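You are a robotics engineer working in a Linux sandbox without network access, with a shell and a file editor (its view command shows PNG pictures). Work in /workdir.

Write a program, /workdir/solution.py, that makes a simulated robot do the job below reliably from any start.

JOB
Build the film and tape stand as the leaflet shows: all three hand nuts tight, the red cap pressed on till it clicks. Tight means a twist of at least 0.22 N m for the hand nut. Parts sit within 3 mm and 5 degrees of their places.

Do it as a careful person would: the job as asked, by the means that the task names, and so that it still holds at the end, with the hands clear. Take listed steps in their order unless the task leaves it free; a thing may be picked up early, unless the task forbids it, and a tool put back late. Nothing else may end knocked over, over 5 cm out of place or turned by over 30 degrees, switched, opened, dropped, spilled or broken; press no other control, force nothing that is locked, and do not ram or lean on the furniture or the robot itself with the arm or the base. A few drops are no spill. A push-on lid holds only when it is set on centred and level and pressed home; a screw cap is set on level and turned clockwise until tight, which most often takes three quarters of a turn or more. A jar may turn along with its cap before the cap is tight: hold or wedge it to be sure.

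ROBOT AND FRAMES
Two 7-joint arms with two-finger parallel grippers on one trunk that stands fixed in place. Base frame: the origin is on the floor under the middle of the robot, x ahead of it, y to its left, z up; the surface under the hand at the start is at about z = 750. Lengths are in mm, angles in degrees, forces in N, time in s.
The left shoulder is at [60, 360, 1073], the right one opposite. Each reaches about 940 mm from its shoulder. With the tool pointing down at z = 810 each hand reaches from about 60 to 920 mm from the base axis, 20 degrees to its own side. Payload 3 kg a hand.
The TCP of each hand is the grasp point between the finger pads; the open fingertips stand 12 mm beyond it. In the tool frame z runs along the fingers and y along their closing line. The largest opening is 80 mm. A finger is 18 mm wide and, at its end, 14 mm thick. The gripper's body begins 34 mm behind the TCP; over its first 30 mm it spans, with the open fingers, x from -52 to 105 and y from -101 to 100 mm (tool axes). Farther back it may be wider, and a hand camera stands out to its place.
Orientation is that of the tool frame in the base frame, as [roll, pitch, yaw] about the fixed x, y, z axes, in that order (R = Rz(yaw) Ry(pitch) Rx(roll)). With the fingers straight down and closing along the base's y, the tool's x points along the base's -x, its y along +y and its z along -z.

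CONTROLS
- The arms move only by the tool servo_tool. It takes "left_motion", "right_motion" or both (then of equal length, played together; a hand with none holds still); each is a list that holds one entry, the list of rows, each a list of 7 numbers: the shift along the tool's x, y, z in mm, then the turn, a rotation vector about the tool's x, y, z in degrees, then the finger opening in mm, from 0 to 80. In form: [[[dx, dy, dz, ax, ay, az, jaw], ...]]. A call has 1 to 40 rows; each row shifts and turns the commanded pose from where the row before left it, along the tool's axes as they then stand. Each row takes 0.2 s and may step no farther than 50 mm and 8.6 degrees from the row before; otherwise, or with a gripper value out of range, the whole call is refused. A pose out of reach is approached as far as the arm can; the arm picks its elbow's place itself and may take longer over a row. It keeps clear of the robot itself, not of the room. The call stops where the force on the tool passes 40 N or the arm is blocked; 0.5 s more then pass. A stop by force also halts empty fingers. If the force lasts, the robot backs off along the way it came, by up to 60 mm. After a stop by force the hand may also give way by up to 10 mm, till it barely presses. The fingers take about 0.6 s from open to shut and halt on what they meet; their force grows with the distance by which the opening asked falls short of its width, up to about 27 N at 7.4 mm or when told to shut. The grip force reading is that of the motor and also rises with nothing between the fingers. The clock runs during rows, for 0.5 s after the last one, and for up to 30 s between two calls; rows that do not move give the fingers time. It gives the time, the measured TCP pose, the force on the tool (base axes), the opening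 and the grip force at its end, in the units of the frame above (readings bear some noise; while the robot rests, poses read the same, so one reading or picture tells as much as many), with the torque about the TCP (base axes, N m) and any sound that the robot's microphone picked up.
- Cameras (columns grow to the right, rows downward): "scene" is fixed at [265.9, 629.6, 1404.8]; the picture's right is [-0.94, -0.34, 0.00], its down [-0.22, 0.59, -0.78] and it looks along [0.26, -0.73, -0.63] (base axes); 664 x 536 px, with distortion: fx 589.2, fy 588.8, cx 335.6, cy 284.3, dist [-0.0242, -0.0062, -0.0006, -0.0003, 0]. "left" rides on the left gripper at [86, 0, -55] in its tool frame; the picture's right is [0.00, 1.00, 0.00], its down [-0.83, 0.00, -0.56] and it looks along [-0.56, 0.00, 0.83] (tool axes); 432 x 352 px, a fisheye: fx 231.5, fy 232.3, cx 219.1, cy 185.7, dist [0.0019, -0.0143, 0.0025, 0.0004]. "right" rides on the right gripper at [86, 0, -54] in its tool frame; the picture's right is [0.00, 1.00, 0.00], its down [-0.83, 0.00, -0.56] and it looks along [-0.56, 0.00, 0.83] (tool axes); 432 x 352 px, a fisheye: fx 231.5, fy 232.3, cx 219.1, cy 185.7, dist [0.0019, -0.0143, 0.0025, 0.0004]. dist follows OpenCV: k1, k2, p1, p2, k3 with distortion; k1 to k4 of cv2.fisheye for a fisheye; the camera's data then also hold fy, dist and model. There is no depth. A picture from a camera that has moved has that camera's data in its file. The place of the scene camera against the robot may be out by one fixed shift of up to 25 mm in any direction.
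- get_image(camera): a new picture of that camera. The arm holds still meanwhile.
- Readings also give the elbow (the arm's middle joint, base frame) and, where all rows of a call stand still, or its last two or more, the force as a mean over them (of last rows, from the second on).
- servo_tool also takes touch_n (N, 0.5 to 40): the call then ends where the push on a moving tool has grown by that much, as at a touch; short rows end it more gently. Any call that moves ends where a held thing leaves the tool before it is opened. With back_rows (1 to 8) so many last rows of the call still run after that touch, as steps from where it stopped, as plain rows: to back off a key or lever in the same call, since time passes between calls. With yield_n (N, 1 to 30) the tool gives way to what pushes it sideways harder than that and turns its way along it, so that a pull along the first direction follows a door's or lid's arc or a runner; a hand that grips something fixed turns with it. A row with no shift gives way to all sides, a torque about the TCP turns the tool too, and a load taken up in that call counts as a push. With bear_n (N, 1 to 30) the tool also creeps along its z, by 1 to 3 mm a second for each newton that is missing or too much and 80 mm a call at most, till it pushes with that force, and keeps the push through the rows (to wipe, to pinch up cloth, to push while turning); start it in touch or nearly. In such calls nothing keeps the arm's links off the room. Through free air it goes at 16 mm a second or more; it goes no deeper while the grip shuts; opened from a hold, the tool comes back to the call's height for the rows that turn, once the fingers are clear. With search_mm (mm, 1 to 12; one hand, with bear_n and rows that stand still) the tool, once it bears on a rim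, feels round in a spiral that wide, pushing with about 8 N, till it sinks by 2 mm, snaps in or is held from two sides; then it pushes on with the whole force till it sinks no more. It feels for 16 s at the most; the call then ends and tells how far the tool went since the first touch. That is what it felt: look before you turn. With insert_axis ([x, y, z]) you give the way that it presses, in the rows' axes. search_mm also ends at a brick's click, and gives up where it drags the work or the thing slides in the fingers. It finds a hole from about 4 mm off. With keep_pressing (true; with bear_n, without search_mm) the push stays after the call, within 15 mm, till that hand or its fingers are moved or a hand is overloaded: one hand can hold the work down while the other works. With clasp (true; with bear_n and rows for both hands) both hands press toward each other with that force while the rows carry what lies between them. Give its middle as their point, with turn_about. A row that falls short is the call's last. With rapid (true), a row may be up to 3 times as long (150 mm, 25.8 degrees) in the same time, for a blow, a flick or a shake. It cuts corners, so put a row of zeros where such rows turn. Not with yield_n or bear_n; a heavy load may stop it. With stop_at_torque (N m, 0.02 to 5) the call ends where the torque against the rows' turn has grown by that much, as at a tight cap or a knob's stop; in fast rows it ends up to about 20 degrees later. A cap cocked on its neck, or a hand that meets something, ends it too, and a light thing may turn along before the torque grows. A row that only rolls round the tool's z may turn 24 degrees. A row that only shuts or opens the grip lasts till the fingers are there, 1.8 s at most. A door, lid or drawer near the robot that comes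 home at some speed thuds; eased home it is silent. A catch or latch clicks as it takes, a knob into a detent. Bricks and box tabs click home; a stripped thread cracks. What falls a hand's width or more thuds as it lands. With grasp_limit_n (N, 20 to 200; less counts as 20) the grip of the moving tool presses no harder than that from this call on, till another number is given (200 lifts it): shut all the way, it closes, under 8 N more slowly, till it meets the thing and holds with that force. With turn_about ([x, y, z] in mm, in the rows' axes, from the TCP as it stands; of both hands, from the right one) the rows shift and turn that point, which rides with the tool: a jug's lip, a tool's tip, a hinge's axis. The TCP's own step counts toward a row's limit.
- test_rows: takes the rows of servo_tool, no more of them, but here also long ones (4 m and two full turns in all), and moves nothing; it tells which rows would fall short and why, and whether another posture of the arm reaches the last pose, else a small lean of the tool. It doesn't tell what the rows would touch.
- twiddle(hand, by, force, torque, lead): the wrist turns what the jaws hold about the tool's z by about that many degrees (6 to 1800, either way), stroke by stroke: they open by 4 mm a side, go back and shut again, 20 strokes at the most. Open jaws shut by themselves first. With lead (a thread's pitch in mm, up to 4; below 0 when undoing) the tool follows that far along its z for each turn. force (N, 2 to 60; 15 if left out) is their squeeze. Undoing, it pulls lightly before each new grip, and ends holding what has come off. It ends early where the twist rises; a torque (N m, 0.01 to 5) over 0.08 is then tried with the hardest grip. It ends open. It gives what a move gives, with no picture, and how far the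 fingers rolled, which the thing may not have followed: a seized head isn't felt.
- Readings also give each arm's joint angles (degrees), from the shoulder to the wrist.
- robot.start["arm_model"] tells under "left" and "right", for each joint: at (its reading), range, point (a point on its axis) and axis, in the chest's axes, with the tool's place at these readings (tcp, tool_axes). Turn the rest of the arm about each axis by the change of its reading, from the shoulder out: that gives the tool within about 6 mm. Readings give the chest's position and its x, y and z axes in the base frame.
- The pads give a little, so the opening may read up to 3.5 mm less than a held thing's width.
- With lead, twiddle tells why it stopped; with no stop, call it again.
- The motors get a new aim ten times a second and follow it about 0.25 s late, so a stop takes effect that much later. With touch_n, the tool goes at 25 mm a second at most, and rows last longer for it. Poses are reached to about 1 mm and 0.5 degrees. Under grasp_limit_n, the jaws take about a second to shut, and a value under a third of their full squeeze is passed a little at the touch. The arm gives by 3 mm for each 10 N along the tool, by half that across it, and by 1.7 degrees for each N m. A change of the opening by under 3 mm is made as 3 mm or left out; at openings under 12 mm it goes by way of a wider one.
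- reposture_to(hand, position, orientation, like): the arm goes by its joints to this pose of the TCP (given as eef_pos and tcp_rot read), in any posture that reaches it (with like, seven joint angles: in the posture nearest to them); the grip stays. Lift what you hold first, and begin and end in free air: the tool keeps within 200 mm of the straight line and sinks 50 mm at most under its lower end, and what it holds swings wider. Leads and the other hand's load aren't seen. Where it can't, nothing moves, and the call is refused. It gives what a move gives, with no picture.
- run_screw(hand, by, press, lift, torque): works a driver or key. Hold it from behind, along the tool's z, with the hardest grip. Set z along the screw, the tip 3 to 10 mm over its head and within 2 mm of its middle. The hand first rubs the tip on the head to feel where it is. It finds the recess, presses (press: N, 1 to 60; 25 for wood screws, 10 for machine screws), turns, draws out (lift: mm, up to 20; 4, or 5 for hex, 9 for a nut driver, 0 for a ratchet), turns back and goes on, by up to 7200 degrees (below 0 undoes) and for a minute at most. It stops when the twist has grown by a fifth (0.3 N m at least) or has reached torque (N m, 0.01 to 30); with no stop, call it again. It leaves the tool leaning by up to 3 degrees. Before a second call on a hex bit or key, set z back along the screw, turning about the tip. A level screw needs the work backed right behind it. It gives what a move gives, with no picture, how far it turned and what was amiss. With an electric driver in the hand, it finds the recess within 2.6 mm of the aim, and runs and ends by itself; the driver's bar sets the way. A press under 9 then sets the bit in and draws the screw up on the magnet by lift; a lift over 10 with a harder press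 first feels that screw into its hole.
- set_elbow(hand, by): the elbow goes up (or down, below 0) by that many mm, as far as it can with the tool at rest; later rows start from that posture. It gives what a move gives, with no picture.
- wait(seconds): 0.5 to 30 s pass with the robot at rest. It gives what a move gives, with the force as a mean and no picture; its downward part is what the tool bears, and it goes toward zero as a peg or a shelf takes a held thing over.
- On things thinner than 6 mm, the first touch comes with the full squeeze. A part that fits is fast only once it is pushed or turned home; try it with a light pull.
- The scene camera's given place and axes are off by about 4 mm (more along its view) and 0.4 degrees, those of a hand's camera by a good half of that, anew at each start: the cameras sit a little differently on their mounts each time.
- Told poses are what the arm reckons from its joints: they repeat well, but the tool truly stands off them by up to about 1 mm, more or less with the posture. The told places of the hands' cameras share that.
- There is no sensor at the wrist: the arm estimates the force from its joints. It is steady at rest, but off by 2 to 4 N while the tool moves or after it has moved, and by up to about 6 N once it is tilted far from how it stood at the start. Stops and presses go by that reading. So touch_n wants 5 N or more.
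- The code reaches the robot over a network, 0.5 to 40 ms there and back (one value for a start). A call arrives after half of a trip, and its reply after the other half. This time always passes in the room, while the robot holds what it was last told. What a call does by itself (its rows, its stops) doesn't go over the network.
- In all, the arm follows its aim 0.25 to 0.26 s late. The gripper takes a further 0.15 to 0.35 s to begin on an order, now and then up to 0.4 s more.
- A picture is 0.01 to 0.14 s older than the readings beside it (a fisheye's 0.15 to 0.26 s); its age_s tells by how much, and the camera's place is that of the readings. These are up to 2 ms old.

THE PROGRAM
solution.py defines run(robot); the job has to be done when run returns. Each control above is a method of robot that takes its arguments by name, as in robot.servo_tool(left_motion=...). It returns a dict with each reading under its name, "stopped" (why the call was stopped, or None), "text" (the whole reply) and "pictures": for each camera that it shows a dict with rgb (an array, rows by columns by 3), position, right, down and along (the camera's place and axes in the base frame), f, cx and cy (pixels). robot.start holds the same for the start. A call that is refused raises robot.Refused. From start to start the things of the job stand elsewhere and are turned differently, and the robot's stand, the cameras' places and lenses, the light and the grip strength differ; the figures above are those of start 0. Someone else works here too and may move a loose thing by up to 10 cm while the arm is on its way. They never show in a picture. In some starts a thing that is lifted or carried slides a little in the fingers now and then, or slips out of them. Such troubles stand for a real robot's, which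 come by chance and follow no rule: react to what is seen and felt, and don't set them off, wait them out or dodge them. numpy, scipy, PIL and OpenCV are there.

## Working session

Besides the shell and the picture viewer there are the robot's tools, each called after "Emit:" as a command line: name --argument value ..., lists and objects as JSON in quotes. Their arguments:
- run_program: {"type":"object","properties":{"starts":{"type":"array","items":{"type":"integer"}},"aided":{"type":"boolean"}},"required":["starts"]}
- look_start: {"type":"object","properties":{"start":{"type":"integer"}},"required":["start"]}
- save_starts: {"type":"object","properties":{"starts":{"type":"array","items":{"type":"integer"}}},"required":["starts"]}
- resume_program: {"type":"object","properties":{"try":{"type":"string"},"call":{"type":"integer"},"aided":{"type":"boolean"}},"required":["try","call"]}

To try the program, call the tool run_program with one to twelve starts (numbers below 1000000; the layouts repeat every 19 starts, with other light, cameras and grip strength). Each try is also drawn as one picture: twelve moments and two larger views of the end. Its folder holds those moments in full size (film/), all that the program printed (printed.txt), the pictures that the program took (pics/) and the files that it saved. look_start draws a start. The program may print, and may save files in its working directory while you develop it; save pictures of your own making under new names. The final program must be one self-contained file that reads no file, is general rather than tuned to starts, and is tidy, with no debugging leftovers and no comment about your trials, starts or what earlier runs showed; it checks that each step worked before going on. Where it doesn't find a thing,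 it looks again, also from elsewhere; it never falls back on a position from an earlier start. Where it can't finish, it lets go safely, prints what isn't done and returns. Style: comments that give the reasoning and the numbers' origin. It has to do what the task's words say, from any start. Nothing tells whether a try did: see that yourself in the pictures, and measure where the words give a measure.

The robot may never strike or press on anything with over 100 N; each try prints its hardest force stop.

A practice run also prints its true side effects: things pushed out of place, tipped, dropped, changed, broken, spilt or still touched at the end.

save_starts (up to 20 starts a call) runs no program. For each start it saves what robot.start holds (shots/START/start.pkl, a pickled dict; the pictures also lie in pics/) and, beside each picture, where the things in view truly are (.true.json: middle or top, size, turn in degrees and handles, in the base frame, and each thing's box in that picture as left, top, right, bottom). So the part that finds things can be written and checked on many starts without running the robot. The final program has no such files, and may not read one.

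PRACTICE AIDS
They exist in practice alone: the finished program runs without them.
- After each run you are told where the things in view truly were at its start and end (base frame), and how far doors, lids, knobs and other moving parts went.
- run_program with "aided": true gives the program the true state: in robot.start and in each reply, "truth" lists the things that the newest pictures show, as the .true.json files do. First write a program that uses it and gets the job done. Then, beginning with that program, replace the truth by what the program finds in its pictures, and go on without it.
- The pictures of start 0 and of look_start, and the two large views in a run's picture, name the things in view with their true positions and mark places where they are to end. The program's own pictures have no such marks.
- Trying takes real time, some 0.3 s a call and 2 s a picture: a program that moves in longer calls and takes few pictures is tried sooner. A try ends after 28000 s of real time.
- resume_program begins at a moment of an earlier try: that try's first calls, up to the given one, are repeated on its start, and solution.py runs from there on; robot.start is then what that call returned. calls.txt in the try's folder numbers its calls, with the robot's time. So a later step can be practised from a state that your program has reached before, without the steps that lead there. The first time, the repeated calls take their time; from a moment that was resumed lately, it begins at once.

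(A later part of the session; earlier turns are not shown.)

```bash
cd /workdir && cat src/a_head.py src/b_kit.py src/c_view.py
```

```text
"""Builds the film and tape stand as its leaflet shows.

The hand cameras find the blue base, calibrate themselves on it and find the sixteen parts by
colour and outline.  Each part is then taken from above, measured in the fingers, felt onto its
post and checked in a picture.  Lengths are in mm, angles in degrees, forces in N.
"""
import copy
import itertools
from dataclasses import dataclass, field

import cv2
import numpy as np
from scipy.spatial.transform import Rotation

UP = np.array([0.0, 0.0, 1.0])
DOWN = np.diag([-1.0, 1.0, -1.0])       # tool axes with the fingers straight down


class Trouble(Exception):
    """A step did not work; the caller tries again or gives up."""


def turn(vector):
    """The matrix of a rotation vector in degrees."""
    return cv2.Rodrigues(np.radians(np.asarray(vector, float)))[0]


def unit(v):
    v = np.asarray(v, float)
    return v / np.maximum(np.linalg.norm(v, axis=-1, keepdims=True), 1e-9)


def heading(angle):
    return np.array([np.cos(np.radians(angle)), np.sin(np.radians(angle)), 0.0])


def angle_between(a, b):
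    return np.degrees(np.arccos(np.clip(np.dot(unit(a), unit(b)), -1, 1)))


def swing(a, b):
    """The rotation vector of the shortest turn from direction a to direction b."""
    axis = np.cross(a, b)
    if np.linalg.norm(axis) < 1e-6:
        axis = np.cross(a, [0.3, 0.9, 0.1])
    return unit(axis) * angle_between(a, b)


# ---------------------------------------------------------------------------------------------
# The kit.  All sizes were measured in hand-camera pictures and with the jaws.
# ---------------------------------------------------------------------------------------------

@dataclass(frozen=True, eq=False)
class Kind:
    """A sort of part.  All are round about their bore; heights count from the foot."""
    name: str
    tiers: tuple        # stacked cylinders: (radius, from, to)
    rings: tuple        # further circles that show, such as the bore's ends: (radius, height)
    colour: str
    count: int
    grip: float         # height of the TCP when the part is gripped
    width: float        # what the jaws read on it
    wall: float = 0.0   # a roll too wide for the jaws is taken by its wall, this far off centre
    soft: bool = False

    @property
    def height(self):
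        return self.tiers[-1][2]

    @property
    def radius(self):
        return max(tier[0] for tier in self.tiers)

    @property
    def reversible(self):
        """A plain tube, open at both ends, is the same either way up."""
        return len(self.tiers) == 1 and len(self.rings) > 1


def ends(radius, height):
    return (radius, 0), (radius, height)


# The fingertips stand 12 mm beyond the TCP, so a grip lies at least 13 mm over what is below.
HUB = Kind('tape hub', ((46, 0, 2.7), (37.2, 2.7, 15), (34.5, 15, 18), (11, 18, 53)), ends(4.2, 53), 'grey', 2, 54, 21.6)
RED_ROLL = Kind('red tape roll', ((49.8, 0, 48),), ends(40.8, 48) + ends(38, 48), 'red', 1, 50.5, 12.4, wall=44)
CLEAR_ROLL = Kind('clear tape roll', ((49.8, 0, 48),), ends(38, 48), 'tan', 1, 50.5, 12.4, wall=44)
DISC = Kind('cover disc', ((45.8, 0, 2.7), (10.8, 2.7, 18.7)), ends(4.1, 18.7), 'white', 2, 17, 21.4)
PAD = Kind('brake pad', ((23.8, 0, 8),), ends(4.1, 8), 'green', 1, 13, 38, soft=True)
SEAT = Kind('film seat', ((27, 0, 4.7), (18.5, 4.7, 18), (15.7, 18, 21)), ends(4.1, 21), 'grey', 1, 19, 36.5)
FILM = Kind('black film roll', ((27.9, 0, 99.5),), ends(21.8, 99.5) + ends(19, 99.5), 'black', 1, 101, 55)
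CONE = Kind('film cone', ((18.5, 0, 14.2), (27, 14.2, 18.3), (10.7, 18.3, 33)), ends(4.2, 33), 'orange', 1, 32, 20.2)
GUIDE = Kind('film guide', ((10.9, 0, 100),), ends(3.1, 100), 'yellow', 1, 96, 21.4)
SPACER = Kind('brass spacer', ((9.9, 0, 14),), ends(4.1, 14), 'yellow', 1, 13.5, 19.5)
CAP = Kind('pin cap', ((8.8, 0, 15),), ((3, 0),), 'red', 1, 15, 17.1)
NUT = Kind('hand nut', ((9, 0, 6.5), (16.7, 6.5, 15.8), (15.4, 15.8, 17)), ends(4.3, 17), 'black', 3, 17.5, 32.2)
KINDS = (HUB, RED_ROLL, CLEAR_ROLL, DISC, PAD, SEAT, FILM, CONE, GUIDE, SPACER, CAP, NUT)

# The base: a blue plate with four posts (x, y from the middle of its top, radius, height).
PLATE = np.array([60.0, 172.0, 10.0])       # half depth, half width, thickness
POSTS = {'clear': (0.0, 115.0, 4.0, 84.5), 'fragile': (0.0, 3.0, 4.0, 84.5),
         'pin': (-40.0, -78.0, 3.0, 111.0), 'film': (15.0, -128.0, 4.0, 159.5)}

# The leaflet's steps: the part, its post, and the height of its foot over the plate when home.
# The middle nut comes first, as the camera swings close by the tall post while it is turned.
STEPS = ((PAD, 'film', 0), (HUB, 'fragile', 0), (HUB, 'clear', 0),
         (SEAT, 'film', 8), (RED_ROLL, 'fragile', 3), (CLEAR_ROLL, 'clear', 3),
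         (FILM, 'film', 13), (DISC, 'clear', 53), (DISC, 'fragile', 53),
         (GUIDE, 'pin', 0), (CONE, 'film', 99),
         (CAP, 'pin', 101), (SPACER, 'film', 132),
         (NUT, 'fragile', 72), (NUT, 'clear', 72), (NUT, 'film', 146))

TABLE_Z = 750.0         # from the job's text
SHEET = (420.0, 297.0)  # the leaflet is an A3 sheet that leans on a rest behind the kit
BOARD = 6.0             # the kit lies on a board this thick, some parts half off its edge


# ---------------------------------------------------------------------------------------------
# Pictures
# ---------------------------------------------------------------------------------------------

def box_corners(low, high):
    return np.array(list(itertools.product(*zip(low, high))), float)


def finger_boxes(jaw):
    """Both fingers as (low, high) boxes in tool axes: tip, knuckle and root of each."""
    boxes = []
    for inner, outer, back, front in ((0, 14, -5, 12), (0, 21, -16, -5), (0, 27, -34, -16)):
        for side in (1, -1):
            ys = sorted((side * (jaw / 2 + inner), side * (jaw / 2 + outer)))
            boxes.append(((-9, ys[0], back), (9, ys[1], front)))
    return boxes


def ramp(value, zero, one):
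    return np.clip((value - zero) / (one - zero), 0, 1)


def colourless(a, b):
    return ramp(b, -0.08, -0.2) * ramp(a, -0.34, -0.25) * ramp(a, 0.05, -0.04)


# a = log(red / green) and b = log(green / blue), both less the wood's, and the log brightness.
# Each ramp spans the gap that was measured between that colour and its neighbours.
COLOURS = {
    'wood': lambda a, b, light: ramp(np.hypot(a + 0.02, b), 0.16, 0.09),
    'blue': lambda a, b, light: ramp(a + b, -0.62, -0.8) * ramp(b, -0.38, -0.48),
    'grey': lambda a, b, light: colourless(a, b) * ramp(light, -1.1, -0.7),
    'white': lambda a, b, light: colourless(a, b) * ramp(light, -0.5, -0.05),
    'black': lambda a, b, light: ramp(light + np.clip(b, -0.3, 0), -0.35, -0.75) * ramp(abs(a), 0.32, 0.22)
    * ramp(b, 0.3, 0.15),
    'red': lambda a, b, light: ramp(a, 0.15, 0.45) * ramp(b - 0.27 * a, 0.04, -0.04) * ramp(b, -0.42, -0.32),
    'orange': lambda a, b, light: ramp(a - 0.3 * b, 0.12, 0.28) * ramp(b - 0.27 * a, -0.08, 0.02),
    'yellow': lambda a, b, light: ramp(b, 0.15, 0.45) * ramp(a - 0.3 * b, 0.15, 0.05),
    'green': lambda a, b, light: ramp(a, -0.15, -0.38) * ramp(b, -0.22, -0.12),
    'tan': lambda a, b, light: ramp(b, 0.02, 0.1) * ramp(abs(a), 0.25, 0.15) * ramp(b, 0.45, 0.35),
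}


class View:
    """A hand camera's picture, with the tool's pose at that moment."""

    def __init__(self, picture, tcp, axes, jaw, mount, wood):
        self.picture, self.tcp, self.axes = picture, np.array(tcp), np.array(axes)
        self.told_axes = np.array([picture[k] for k in ('right', 'down', 'along')], float)
        self.focal = np.array([picture['f'], picture['fy']], float)
        self.centre = np.array([picture['cx'], picture['cy']], float)
        self.set_mount(mount)
        self.rgb = cv2.GaussianBlur(picture['rgb'].astype(np.float32), (0, 0), 0.6)
        self.free = self._free_pixels(jaw)
        # Log ratios of the channels keep a colour the same in light and in shadow.
        red, green, blue = cv2.split(np.log(cv2.GaussianBlur(self.rgb, (0, 0), 0.6) + 6))
        light = (red + green + blue) / 3
        self.tint = np.dstack([red - green, green - blue, light - np.median(light[self.free > 0])])
        self.set_wood(wood)

    def set_wood(self, wood):
        """Sets the wood's tint, against which all colours are judged."""
        self.wood, self._maps = wood, {}

    def set_mount(self, mount):
        """Corrects the told camera pose by a shift and a turn in the camera's own axes."""
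        self.eye = np.asarray(self.picture['position'], float) + mount[:3] @ self.told_axes
        self.frame = turn(mount[3:]) @ self.told_axes

    def squeezed(self, scale):
        """The same picture, for a model that the jaws have squeezed to this share of its width."""
        view = copy.copy(self)
        view.frame = self.frame @ self.axes @ np.diag([1, scale, 1]) @ self.axes.T
        return view

    def _bend(self, angle):
        k, a2 = self.picture['dist'], angle * angle
        return 1 + a2 * (k[0] + a2 * (k[1] + a2 * (k[2] + a2 * k[3])))

    def project(self, points):
        c = (np.asarray(points, float) - self.eye) @ self.frame.T
        off_axis = np.maximum(np.hypot(c[..., 0], c[..., 1]), 1e-9)
        angle = np.minimum(np.arctan2(off_axis, c[..., 2]), 1.6)    # the lens model ends there
        return c[..., :2] * (angle * self._bend(angle) / off_axis)[..., None] * self.focal + self.centre

    def rays(self, pixels):
        flat = (np.asarray(pixels, float) - self.centre) / self.focal
        bent = angle = np.maximum(np.linalg.norm(flat, axis=-1), 1e-9)
        for _ in range(5):
            angle = bent / self._bend(angle)
        sideways = flat * (np.sin(angle) / bent)[..., None]
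        return np.concatenate([sideways, np.cos(angle)[..., None]], -1) @ np.linalg.inv(self.frame).T

    def on_level(self, pixels, z):
        """Where the pixels' rays meet the level z (very far off for rays that do not sink)."""
        rays = self.rays(pixels)
        return self.eye + rays * ((z - self.eye[2]) / np.minimum(rays[..., 2], -1e-3))[..., None]

    def _free_pixels(self, jaw):
        """1 where the picture shows the room, 0 on the hand and outside the lens's circle."""
        free = np.zeros(self.rgb.shape[:2], np.uint8)
        cv2.circle(free, tuple(self.centre.round().astype(int)), int(self.focal[0]), 1, -1)
        hand = np.zeros_like(free)
        palm = [((-22, y, -60), (22, y + 17, -34)) for y in range(-102, 102, 17)]
        for low, high in finger_boxes(jaw) + palm:
            corners = self.project(self.tcp + box_corners(low, high) @ self.axes.T)
            cv2.fillConvexPoly(hand, cv2.convexHull(corners.round().astype(np.int32)), 1)
        free[cv2.dilate(hand, np.ones((7, 7), np.uint8)) > 0] = 0
        free[[0, 1, -2, -1], :] = free[:, [0, 1, -2, -1]] = 0
        return free

    @staticmethod
    def read(image, pixels):
        """Bilinear samples of an image at an array of pixels; 0 outside."""
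        pixels = np.asarray(pixels, np.float32)
        flat = np.clip(pixels.reshape(-1, 2), -9, 9999)
        grid = np.resize(flat, (len(flat) // 1024 + 1, 1024, 2)) if len(flat) else np.zeros((1, 1, 2), np.float32)
        values = cv2.remap(image, grid, None, cv2.INTER_LINEAR).reshape(-1, *image.shape[2:])
        return values[:len(flat)].reshape(pixels.shape[:-1] + image.shape[2:])

    def shows(self, pixels):
        return self.read(self.free, pixels) > 0

    def colour(self, name):
        """How far each pixel is of this colour, from 0 to 1."""
        if name not in self._maps:
            self._maps[name] = COLOURS[name](*cv2.split(self.tint - np.float32(self.wood))).astype(np.float32)
        return self._maps[name]

    def edge_strength(self, pixels, normals):
        """A blurred measure, from 0 to 1, of the edges that run across these normals."""
        if 'edges' not in self._maps:
            level = 8 * (self.rgb.mean(-1, keepdims=True) + 40)
            du, dv = (cv2.Sobel(self.rgb, -1, *order) / level for order in ((1, 0), (0, 1)))
            products = np.dstack([(du * du).sum(-1), (du * dv).sum(-1), (dv * dv).sum(-1)])
            self._maps['edges'] = cv2.GaussianBlur(products, (0, 0), 0.8)
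        uu, uv, vv = np.moveaxis(self.read(self._maps['edges'], pixels), -1, 0)
        u, v = normals[:, 0], normals[:, 1]
        across = uu * u * u + 2 * uv * u * v + vv * v * v
        strength = np.sqrt(np.maximum(2 * across - uu - vv, 0))
        return strength / (strength + 0.06)

    def contrast(self, pixels, normals, offsets):
        """Relative change of colour across each pixel's normal, at these offsets along it."""
        along = normals[:, ::-1] * [1, -1]
        lines = pixels[:, None] + offsets[None, :, None] * normals[:, None]

        def band(shift):        # three taps along the edge calm the grain
            return sum(self.read(self.rgb, lines + (shift * normals + t * along)[:, None]) for t in (-1, 0, 1)) / 3
        before, after = band(-0.6), band(0.6)
        level = self.read(self.rgb, pixels).mean(-1)[:, None] + 40
        return np.linalg.norm(after - before, axis=-1) / level

    def find_edges(self, pixels, normals, reach):
        """The offset of the best edge within reach of each pixel, and a weight from 0 to 1."""
        offsets = np.arange(-reach - 0.5, reach + 0.51, 0.5)
        strength = self.contrast(pixels, normals, offsets)
        mid = strength[:, 1:-1]
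        peak = (mid >= strength[:, :-2]) & (mid > strength[:, 2:])
        merit = peak * np.sqrt(mid) * np.exp(-0.5 * (offsets[1:-1] / (0.8 * reach)) ** 2)
        rows, best = np.arange(len(pixels)), merit.argmax(1) + 1
        a, b, c = (strength[rows, best + k] for k in (-1, 0, 1))
        offset = offsets[best] + 0.25 * (a - c) / np.minimum(a - 2 * b + c, -1e-6)
        found = merit.max(1) > 0
        # Wood grain and noise give a contrast of up to about 0.04.
        return np.where(found, offset, 0), found * np.clip((b - 0.03) / 0.08, 0, 1)


def edge_normals(pixels, ahead):
    along = unit(ahead - pixels)
    return along[:, ::-1] * [1, -1]


def fit_outline(views, outline, to_pixels, start, spread, reaches):
    """Moves a model until its outline lies on the pictures' edges.

    outline(view, p) gives visible points and tangents in the model's own axes, and
    to_pixels(view, p, points) their pixels.  The parameters p are held to start by a prior of
    this spread; each round looks for edges within the next reach.  Returns p and, for each view,
    the share of the outline that has an edge within a pixel, and the number of its points.
    """
    start, spread = np.array(start, float), np.array(spread, float)
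    p, support = start.copy(), []
    for reach in reaches:
        slopes, gaps, weights, support = [], [], [], []
        for view in views:
            points, tangents = outline(view, p)
            pixels = to_pixels(view, p, points)
            shown = view.shows(pixels)
            points, tangents, pixels = points[shown], tangents[shown], pixels[shown]
            if len(points) < 8:
                support.append((0.0, 0))
                continue
            normals = edge_normals(pixels, to_pixels(view, p, points + 0.2 * tangents))
            gap, weight = view.find_edges(pixels, normals, reach)
            slopes.append(np.stack([((to_pixels(view, p + step, points) - pixels) * normals).sum(1) / 0.05
                                    for step in 0.05 * np.eye(len(p))], 1))
            gaps.append(gap)
            weights.append(weight * min(1, 60 / len(points)))   # errors along an edge go together
            support.append((np.mean(weight * (np.abs(gap) < 1.0)), len(points)))
        if not slopes:
            break
        slope, gap, weight = np.vstack(slopes), np.concatenate(gaps), np.concatenate(weights)
        step = np.zeros(len(p))
        for scale in (1.0, 0.5, 0.3, 0.3):      # reweighting drops shadows and other things' edges
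            w = weight / (1 + ((gap - slope @ step) / max(scale * reach, 0.5)) ** 2) ** 2
            step = np.linalg.solve(slope.T @ (slope * w[:, None]) + np.diag(spread ** -2.0),
                                   slope.T @ (w * gap) + (start - p) / spread ** 2)
        p = p + step
    return p, support


def ray_hits(tiers, eye, targets, shrink=0.0, stop_short=False):
    """Which rays from eye through targets (the part's own axes) meet the stacked cylinders."""
    d = targets - eye
    d[:, 2] += 1e-9
    a, b = (d[:, :2] ** 2).sum(1) + 1e-12, d[:, :2] @ eye[:2]
    hit = np.zeros(len(targets), bool)
    for radius, low, high in tiers:
        root = b * b - a * (eye[:2] @ eye[:2] - (radius - shrink) ** 2)
        half = np.sqrt(np.maximum(root, 0))
        ends = np.sort([(low + shrink - eye[2]) / d[:, 2], (high - shrink - eye[2]) / d[:, 2]], 0)
        enter = np.maximum(np.maximum((-b - half) / a, ends[0]), 0)
        leave = np.minimum((-b + half) / a, ends[1])
        hit |= (root > 0) & (enter < (np.minimum(leave, 1) if stop_short else leave))
    return hit


def round_outline(tiers, rings, eye, spacing):
    """Visible points and tangents of the rims and flanks of stacked cylinders, seen from eye."""
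    points, tangents = [], []
    # A thin tier on top of another stands for a chamfer, which has no lower rim of its own.
    circles = [(r, high) for r, _, high in tiers] + [(r, low) for r, low, high in tiers if low == 0 or high - low > 3]
    circles += rings
    for radius, z in circles:
        a = np.linspace(0, 2 * np.pi, int(np.clip(2 * np.pi * radius / spacing, 8, 90)), endpoint=False)
        points.append(np.c_[radius * np.cos(a), radius * np.sin(a), np.full(len(a), z)])
        tangents.append(np.c_[-np.sin(a), np.cos(a), 0 * a])
    for radius, low, high in tiers:
        if np.hypot(*eye[:2]) > radius:
            n = int(np.clip((high - low) / spacing, 0, 30))
            zs = low + (np.arange(n) + 0.5) * (high - low) / max(n, 1)
            for side in (1, -1):
                a = np.arctan2(eye[1], eye[0]) + side * np.arccos(radius / np.hypot(*eye[:2]))
                points.append(np.c_[np.full(n, radius * np.cos(a)), np.full(n, radius * np.sin(a)), zs])
                tangents.append(np.tile(UP, (n, 1)))
    points, tangents = np.vstack(points), np.vstack(tangents)
    seen = ~ray_hits(tiers, eye, points, shrink=0.15, stop_short=True)
    return points[seen], tangents[seen]
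```

```bash
cd /workdir && cat src/d_base.py src/e_parts.py src/e_stray.py
```

```text
# ---------------------------------------------------------------------------------------------
# The base, and the hand cameras' calibration on it
# ---------------------------------------------------------------------------------------------

PLATE_Z = TABLE_Z + BOARD + PLATE[2]
# The job's text: a hand camera sits about 2 mm (more along its view) and 0.25 degrees off.
MOUNT_SPREAD = (2.0, 2.0, 3.0, 0.3, 0.3, 0.3)


def on_base(base, points):
    """Points given in the plate's axes, in the robot's frame; base is (x, y, z, yaw)."""
    return base[:3] + np.asarray(points, float) @ turn([0, 0, base[3]]).T


def in_base(base, points):
    return (points - base[:3]) @ turn([0, 0, base[3]])


def rough_base(views):
    """The pose of the plate's rectangle that best covers the blue seen from above, or None."""
    cell = 3.0
    size = tuple(int(round(2 * half / cell)) | 1 for half in PLATE[1::-1])
    xs, ys = np.meshgrid(np.arange(150, 950, cell), np.arange(-600, 600, cell), indexing='ij')
    blue, wood = np.zeros(xs.shape, np.float32), np.zeros(xs.shape, np.float32)
    for view in views:
        pixels = view.project(np.dstack([xs, ys, np.full(xs.shape, PLATE_Z)]))
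        blue = np.maximum(blue, view.read(view.colour('blue'), pixels) * view.shows(pixels))
        wood = np.maximum(wood, view.read(view.colour('wood'), pixels) * view.shows(pixels))
    plan = blue - 0.5 * wood * (1 - blue)
    best, pose = 0.3, None          # a full stand hides up to about half of the plate
    for yaw in np.arange(-44, 45, 2.0):
        warp = cv2.getRotationMatrix2D((xs.shape[1] / 2, xs.shape[0] / 2), -yaw, 1)
        cover = cv2.blur(cv2.warpAffine(plan, warp, xs.shape[::-1]), size)
        _, value, _, at = cv2.minMaxLoc(cover)
        if value > best:
            column, row = cv2.invertAffineTransform(warp) @ [*at, 1]
            best, pose = value, np.array([xs[0, 0] + cell * row, ys[0, 0] + cell * column, PLATE_Z, yaw])
    return pose


def post_point(base, post, height):
    return on_base(base, [*POSTS[post][:2], height])


def stand_outline(eye, base, steps):
    """Visible edges of the plate (bevelled by about 1 mm), the posts and these steps' parts, in its axes."""
    eye = in_base(base, eye)
    points, tangents = [], []
    for across, side in itertools.product((0, 1), (1, -1)):
        along = np.eye(3)[1 - across]
        line = np.arange(3 - PLATE[1 - across], PLATE[1 - across] - 3, 5.0)[:, None] * along
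        line[:, across] = side * PLATE[across]
        for z in (-1.0, 2 - PLATE[2]) if side * eye[across] > PLATE[across] else (-1.0,):
            points.append(line + z * UP)
            tangents.append(np.tile(along, (len(line), 1)))
    bodies = [(((radius, 0, height),), (), np.array([x, y, 0.0])) for x, y, radius, height in POSTS.values()]
    bodies += [(kind.tiers, kind.rings, np.array([*POSTS[post][:2], height])) for kind, post, height in steps]
    for tiers, rings, foot in bodies:
        rim, tangent = round_outline(tiers, rings, eye - foot, 5.0)
        points.append(rim + foot)
        tangents.append(tangent)
    points, tangents = np.vstack(points), np.vstack(tangents)
    seen = ~np.any([ray_hits(tiers, eye - foot, points - foot, 0.2, True) for tiers, _, foot in bodies], axis=0)
    return points[seen], tangents[seen]


def calibrate(views, base):
    """Fits the base's pose and the camera's mount together to one hand's views of the bare base.

    The views differ in yaw and pitch, which tells the camera's shift from the base's.
    """
    def outline(view, p):
        view.set_mount(p[4:])
        return stand_outline(view.eye, p, ())

    def to_pixels(view, p, points):
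        view.set_mount(p[4:])
        return view.project(on_base(p, points))

    p, support = fit_outline(views, outline, to_pixels, [*base, *np.zeros(6)],
                             (15, 15, 0.7, 5, *MOUNT_SPREAD), (9, 6, 4, 3, 2, 2, 1.5, 1.5))
    for view in views:
        view.set_mount(p[4:])
    return p[:4], p[4:], np.mean([share for share, _ in support])


def hidden(parts, eye, points):
    """Which points lie behind one of these parts, seen from eye."""
    behind = np.zeros(len(points), bool)
    for part in parts:
        frame = part.frame
        behind |= ray_hits(part.kind.tiers, (eye - part.foot) @ frame, (points - part.foot) @ frame,
                           shrink=-2.0, stop_short=True)
    return behind


def track_base(view, base, steps, screens):
    """The pose, up to 15 mm off base, of the stand as built so far, or None; screens are parts that hide some of it."""
    def outline(view, p):
        points, tangents = stand_outline(view.eye, p, steps)
        seen = ~hidden(screens, view.eye, on_base(p, points))
        return points[seen], tangents[seen]

    def to_pixels(view, p, points):
        return view.project(on_base(p, points))

    points, tangents = outline(view, base)
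    normals = edge_normals(to_pixels(view, base, points), to_pixels(view, base, points + 0.2 * tangents))
    shifts = np.array([(x, y, 0) for x, y in itertools.product(np.arange(-15, 15.1, 1.5), repeat=2)])
    pixels = view.project(on_base(base, points) + shifts[:, None])
    merit = ((view.edge_strength(pixels, normals) - 0.2) * view.shows(pixels)).sum(1)
    start = [*(base[:2] + shifts[merit.argmax(), :2]), PLATE_Z, base[3]]
    base, ((share, count),) = fit_outline([view], outline, to_pixels, start, (2, 2, 0.7, 0.7), (4, 2.5, 1.5, 1.5))
    return base if share > 0.5 and count > 60 else None     # a true fit has edges along 0.65 to 0.9 of it


def wood_tint(views, base):
    """The board's colour just behind the plate: the reference against a camera's colour cast."""
    strip = on_base(base, [(x, y, -PLATE[2]) for x in range(75, 111, 7) for y in range(-170, 171, 5)])
    seen = [view.read(view.tint, view.project(strip))[view.shows(view.project(strip))] for view in views]
    return np.median(np.vstack(seen), 0) * [1, 1, 0]


# ---------------------------------------------------------------------------------------------
# Finding and measuring parts
# ---------------------------------------------------------------------------------------------

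@dataclass(eq=False)
class Part:
    kind: Kind
    middle: np.ndarray
    axis: np.ndarray = field(default_factory=UP.copy)
    rating: float = 0.0
    evidence: float = 0.0

    @property
    def frame(self):
        return turn(swing(UP, self.axis))

    @property
    def foot(self):
        return self.middle - self.axis * self.kind.height / 2

    @property
    def tilt(self):
        return angle_between(self.axis, UP)

    @property
    def bottom(self):
        """The height of its lowest point."""
        return self.foot[2] + min(z * self.axis[2] - radius * np.hypot(*self.axis[:2])
                                  for radius, *heights in self.kind.tiers for z in heights)


def part_outline(view, kind, middle, frame):
    """Visible points and tangents in the part's own axes, about 2.5 pixels apart."""
    eye = (view.eye - middle) @ frame + UP * kind.height / 2
    points, tangents = round_outline(kind.tiers, kind.rings, eye, 2.5 * np.linalg.norm(eye) / view.focal[0])
    return points - UP * kind.height / 2, tangents


def fit_part(views, part, spread, reaches=(3, 2, 1.5), frame=None):
    """The part's pose refined; spread is the prior on its shift along and tilt about the frame's axes."""
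    frame = part.frame if frame is None else frame

    def pose(p):
        return part.middle + frame @ p[:3], frame @ turn([p[3], p[4], 0])

    def to_pixels(view, p, points):
        middle, axes = pose(p)
        return view.project(middle + points @ axes.T)

    p, _ = fit_outline(views, lambda view, p: part_outline(view, part.kind, *pose(p)), to_pixels,
                       np.zeros(5), spread, reaches)
    middle, axes = pose(p)
    return Part(part.kind, middle, axes[:, 2])


def match(view, part, shifts=((0, 0),)):
    """How well the part, moved by each of these pixel shifts, explains the picture.

    The rating adds the mean strength of the edges along the outline (about 0.7 on a real part)
    and half the step of its colour across the silhouette (about 0.4).  The evidence sums the same
    over all points, less what chance gives, so that the shape that explains the most wins.
    Also returns the share of the outline that is in view.
    """
    kind, frame = part.kind, part.frame
    points, tangents = part_outline(view, kind, part.middle, frame)
    pixels = view.project(part.middle + points @ frame.T)
    normals = edge_normals(pixels, view.project(part.middle + (points + 0.2 * tangents) @ frame.T))
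    eye = (view.eye - part.foot) @ frame
    inward = sum(side * ray_hits(kind.tiers, eye, eye + view.rays(pixels + 1.5 * side * normals) @ frame)
                 for side in (1, -1))
    moved = pixels + np.asarray(shifts, float)[:, None]
    shown = view.shows(moved)
    rim = inward != 0
    step, colour = 2.0 * (inward[:, None] * normals)[rim], view.colour(kind.colour)
    edges = (view.edge_strength(moved, normals) * shown).sum(1)
    rise = ((view.read(colour, moved[:, rim] + step) - view.read(colour, moved[:, rim] - step)) * shown[:, rim]).sum(1)
    count, rim_count = shown.sum(1), shown[:, rim].sum(1)
    rating = edges / np.maximum(count, 0.3 * len(rim)) + 0.5 * rise / np.maximum(rim_count, 0.3 * rim.sum() + 1)
    return rating, edges - 0.4 * count + 0.5 * (rise - 0.3 * rim_count), shown.mean(1)


def judge(views, part):
    """Sets the part's rating (that of its best view) and evidence (summed), and returns it."""
    scores = np.array([match(view, part) for view in views]).reshape(-1, 3)
    part.rating = max(scores[:, 0] * ramp(scores[:, 2], -0.5, 0.5), default=0.0)
    part.evidence = np.maximum(scores[:, 1], -5).sum()      # in one view it may be hidden
    return part


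def slide(view, part, reach):
    """The part moved level, by up to about reach mm, to where it matches the picture best."""
    while True:
        pixel = view.project(part.middle)
        span = reach * view.focal[0] / np.linalg.norm(part.middle - view.eye)
        step = max(1.0, span / 8)
        line = np.arange(-np.ceil(span / step), np.ceil(span / step) + 1) * step
        shifts = np.array(list(itertools.product(line, line)))
        best = shifts[np.argmax(match(view, part, shifts)[1])]
        part = Part(part.kind, view.on_level(pixel + best, part.middle[2]), part.axis)
        if step < 1.5:
            return part
        reach /= 3


def standing(kind, place):
    """A part upright at this place, its foot midway between the table and the board."""
    return Part(kind, np.array([place[0], place[1], TABLE_Z + BOARD / 2 + kind.height / 2]))


def guesses(view, kind):
    """Rough places for parts of this kind, from patches of their colour."""
    # The clear roll has nearly the wood's colour; it is found by its dark inside.
    colour = view.colour('black' if kind.colour == 'tan' else kind.colour)
    patches = cv2.morphologyEx(((colour > 0.5) & (view.free > 0)).astype(np.uint8), cv2.MORPH_OPEN,
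                               np.ones((2, 2), np.uint8))
    count, _, stats, centres = cv2.connectedComponentsWithStats(patches)
    for area, centre in zip(stats[1:count, cv2.CC_STAT_AREA], centres[1:count]):
        part = standing(kind, view.on_level(centre, TABLE_Z + BOARD / 2 + kind.height / 2))
        if kind.radius + kind.height / 2 < np.linalg.norm(part.middle - view.eye) < 520:
            rim = view.project(part.middle + part_outline(view, kind, part.middle, np.eye(3))[0])
            expected = cv2.contourArea(cv2.convexHull(rim.astype(np.float32)))
            if (0.05 if kind.height > 40 else 0.2) * expected < area < 3.5 * expected:
                yield part


def settle(views, part):
    """The best pose near this one for a part that stands on the table, the board or the board's edge."""
    views = sorted((v for v in views if match(v, part)[2][0] > 0.3), key=lambda v: np.linalg.norm(v.eye - part.middle))[:4]
    starts = [part]
    if part.kind is FILM:       # its ends lie too far apart for one fit to find a lean of 10 degrees
        top = part.middle + part.axis * part.kind.height / 2
        for axis in (turn(10 * heading(a)) @ UP for a in range(0, 360, 60)):
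            starts.append(Part(part.kind, top - axis * part.kind.height / 2 - 2 * UP, axis))
    small = part.kind.radius < 20       # too small for a lean to show, and it rarely has one
    fits = [fit_part(views, p, (6, 6, 3, *[1.5 if small else 10] * 2), (5, 3, 2, 1.5, 1.5)) for p in starts]
    return max((judge(views, p) for p in fits), key=lambda p: p.evidence)


def overlap(a, b):
    return np.linalg.norm((a.middle - b.middle)[:2]) < 0.6 * (a.kind.radius + b.kind.radius)


def find_parts(views, wanted, allowed):
    """Up to wanted[kind] standing parts of each kind, at places that allowed(part, view) admits.

    All kinds compete for each place, so that a disc is not taken for a hub or a roll's shadow for a nut.
    """
    rough = []
    for view, kind in itertools.product(views, wanted):
        for guess in guesses(view, kind):
            if allowed(guess, view):
                part = slide(view, guess, 0.6 * kind.radius + 0.2 * kind.height + 4)
                part = judge([view], fit_part([view], part, (5, 5, 2, 3, 3), (3, 2)))
                if part.rating > 0.65:
                    rough.append(part)
    distinct = []
    for part in sorted(rough, key=lambda p: -p.rating):
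        if not any(p.kind is part.kind and np.linalg.norm(p.middle - part.middle) < 9 for p in distinct):
            distinct.append(part)
    found = []
    for part in sorted((settle(views, p) for p in distinct), key=lambda p: -p.evidence):
        room = sum(p.kind is part.kind for p in found) < wanted[part.kind]
        if room and part.rating > 0.75 and part.evidence > 0 and not any(overlap(part, p) for p in found):
            found.append(part)
    return found


# ---------------------------------------------------------------------------------------------
# The leaflet, as an obstacle
# ---------------------------------------------------------------------------------------------

def sheet_axes(sheet):
    """The middle of the leaflet's lower edge, and unit vectors along that edge, up its slope and back.

    sheet is (x, y, yaw, lean).
    """
    frame = turn([0, 0, sheet[2]]) @ turn([0, sheet[3], 0])
    return np.array([sheet[0], sheet[1], TABLE_Z + 1]), frame[:, 1], frame[:, 2], frame[:, 0]


def sheet_points(sheet):
    """Points about 14 mm apart all over the leaflet."""
    origin, across, up, _ = sheet_axes(sheet)
    grid = np.array(list(itertools.product(np.linspace(-0.5, 0.5, 31), np.linspace(0, 1, 23)))) * SHEET
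    return origin + grid[:, :1] * across + grid[:, 1:] * up


def find_leaflet(views, base):
    """The pose of the white sheet behind the base, or None."""
    half = SHEET[0] / 2
    edge = [(across, 0, 1, 0) for across in np.arange(5 - half, half, 10)]
    edge += [(side * half, up, 0, side) for side in (1, -1) for up in np.arange(10, SHEET[1], 7)]
    edge = np.array(edge)           # across, up, and the tangent's two parts
    inward = np.c_[-edge[:, 3], edge[:, 2]]

    def to_pixels(view, sheet, points):
        origin, across, up, _ = sheet_axes(sheet)
        return view.project(origin + points[:, :1] * across + points[:, 1:2] * up)

    def whiteness(sheet):
        total = 0.0
        for view in views:
            inside, outside = (to_pixels(view, sheet, edge[:, :2] + k * inward) for k in (5, -5))
            white = view.colour('white')
            total += ((view.read(white, inside) - view.read(white, outside)) * view.shows(inside) * view.shows(outside)).sum()
        return total

    # Search back from the base, then sideways, then the lean, twice over.
    sheet = np.array([*on_base(base, [230, 0, 0])[:2], base[3], 30.0])
    for axis, steps in 2 * ((0, np.arange(-100, 151, 4)), (1, np.arange(-200, 201, 4)), (3, np.arange(-12, 13, 3))):
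        sheet = max((sheet + step * np.eye(4)[axis] for step in steps), key=whiteness)
    sheet, _ = fit_outline(views, lambda view, p: (edge[:, :2], edge[:, 2:]), to_pixels, sheet, (8, 8, 5, 5), (5, 3, 2))
    return sheet if whiteness(sheet) > 25 else None


def behind_leaflet(sheet, eye, point):
    """Whether the sheet lies on the line of sight to this point: its drawings look like parts."""
    origin, across, up, back = sheet_axes(sheet)
    spot = eye + (point - eye) * ((origin - eye) @ back) / ((point - eye) @ back + 1e-9) - origin
    return (point - origin) @ back > -5 and abs(spot @ across) < SHEET[0] / 2 and spot @ up > -5


# ---------------------------------------------------------------------------------------------
# Finding a part that has fallen: it may lie anywhere and any way up
# ---------------------------------------------------------------------------------------------

def stain(view, kind, known, sheet):
    """Per pixel: above 0 on the kind's colour, below 0 off it, and 0 on the hand and on known things."""
    unknown = view.free.copy()
    shapes = [surface(part)[:, :3] for part in known] + ([] if sheet is None else [sheet_points(sheet)])
    for points in shapes:
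        pixels = view.project(points[(points - view.eye) @ view.frame[2] > 0])
        if len(pixels):
            hull = cv2.convexHull(pixels.round().astype(np.int32))
            cv2.fillConvexPoly(unknown, hull, 0)
            cv2.polylines(unknown, [hull], True, 0, 4)
    return (view.colour(kind.colour) - 0.4) * unknown


def stray_spots(views, kind, known, base, sheet):
    """The five spots over the table at which the views agree best on an unexplained patch of the colour."""
    cell = 5.0
    xs, ys = np.arange(230, base[0] + 335, cell), base[1] + np.arange(-650, 650, cell)
    grid = np.stack(np.meshgrid(xs, ys, TABLE_Z + np.array([6, 14, 24, 36, 50, 70, 95]), indexing='ij'), -1)
    votes, voters = np.zeros((2, *grid.shape[:3]), np.float32)
    for view in views:
        near = np.linalg.norm(grid - view.eye, axis=-1) < 520
        vote = view.read(stain(view, kind, known, sheet), view.project(grid[near]))
        votes[near] += vote
        voters[near] += vote != 0
    # Less the mean of its surroundings, a wide patch such as the floor or a cloth counts for nothing.
    share, size = np.maximum(votes / (voters + 1), 0), min(kind.radius, kind.height) / cell
    merit = cv2.GaussianBlur(share, (0, 0), max(0.5 * size, 0.8)) - cv2.GaussianBlur(share, (0, 0), 2 * size + 4)
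    spots = []
    while len(spots) < 5 and merit.max() > 0.08:
        spots.append(grid.reshape(-1, 3)[merit.argmax()])
        merit[np.linalg.norm(grid[..., :2] - spots[-1][:2], axis=-1) < kind.radius + kind.height / 2 + 15] = 0
    return spots


def any_way_up(views, kind, spot, known, sheet):
    """The part near this spot that fits the views best, tried in every attitude, about 22 degrees apart.

    Each trial climbs to where its silhouette covers the most of the colour; its edges then decide.
    """
    size = np.hypot(kind.radius, kind.height / 2)
    sights = []
    for view in views:
        line = np.linspace(-1, 1, 36) * (1.7 * size + 10) * view.focal[0] / np.linalg.norm(spot - view.eye)
        pixels = view.project(spot) + np.array(list(itertools.product(line, line)))
        sights.append((view.eye, view.rays(pixels), view.read(stain(view, kind, known, sheet), pixels)))

    def cover(part):
        frame, foot = part.frame, part.foot
        return sum(gain[ray_hits(kind.tiers, (eye - foot) @ frame, (eye - foot + rays) @ frame)].sum()
                   for eye, rays, gain in sights)

    def climb(part):
        best = cover(part)
        for step in size * np.array([0.3, 0.3, 0.15, 0.15, 0.07, 0.04]):
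            for move in np.vstack([np.eye(5), -np.eye(5)]) * step:
                axis = turn(part.frame @ [move[3], move[4], 0] * 30 / size) @ part.axis
                trial = Part(kind, part.middle + move[:3], axis)
                value = cover(trial)
                if value > best and trial.bottom > TABLE_Z - 2:
                    part, best = trial, value
        return part

    fits = []
    for tilt in np.arange(0, 91 if kind.reversible else 181, 22.5):
        for bearing in np.linspace(0, 360, max(1, round(16 * np.sin(np.radians(tilt)))), endpoint=False):
            start = Part(kind, spot, turn(tilt * heading(bearing)) @ UP)
            start.middle = spot + UP * max(0, TABLE_Z - start.bottom)
            fits.append(judge(views, fit_part(views, climb(start), (4, 4, 4, 12, 12), (5, 3, 2, 1.5))))
    # Parts mostly come to rest on an end or on their side, and never inside the table.
    best = max(fits, key=lambda p: p.evidence * (1 - 0.008 * min(abs((p.tilt + 45) % 90 - 45), 30))
               * ramp(p.bottom, TABLE_Z - 8, TABLE_Z - 2))
    best.axis = -best.axis if kind.reversible and best.tilt > 90 else best.axis
    best.all = fits
    return best
```

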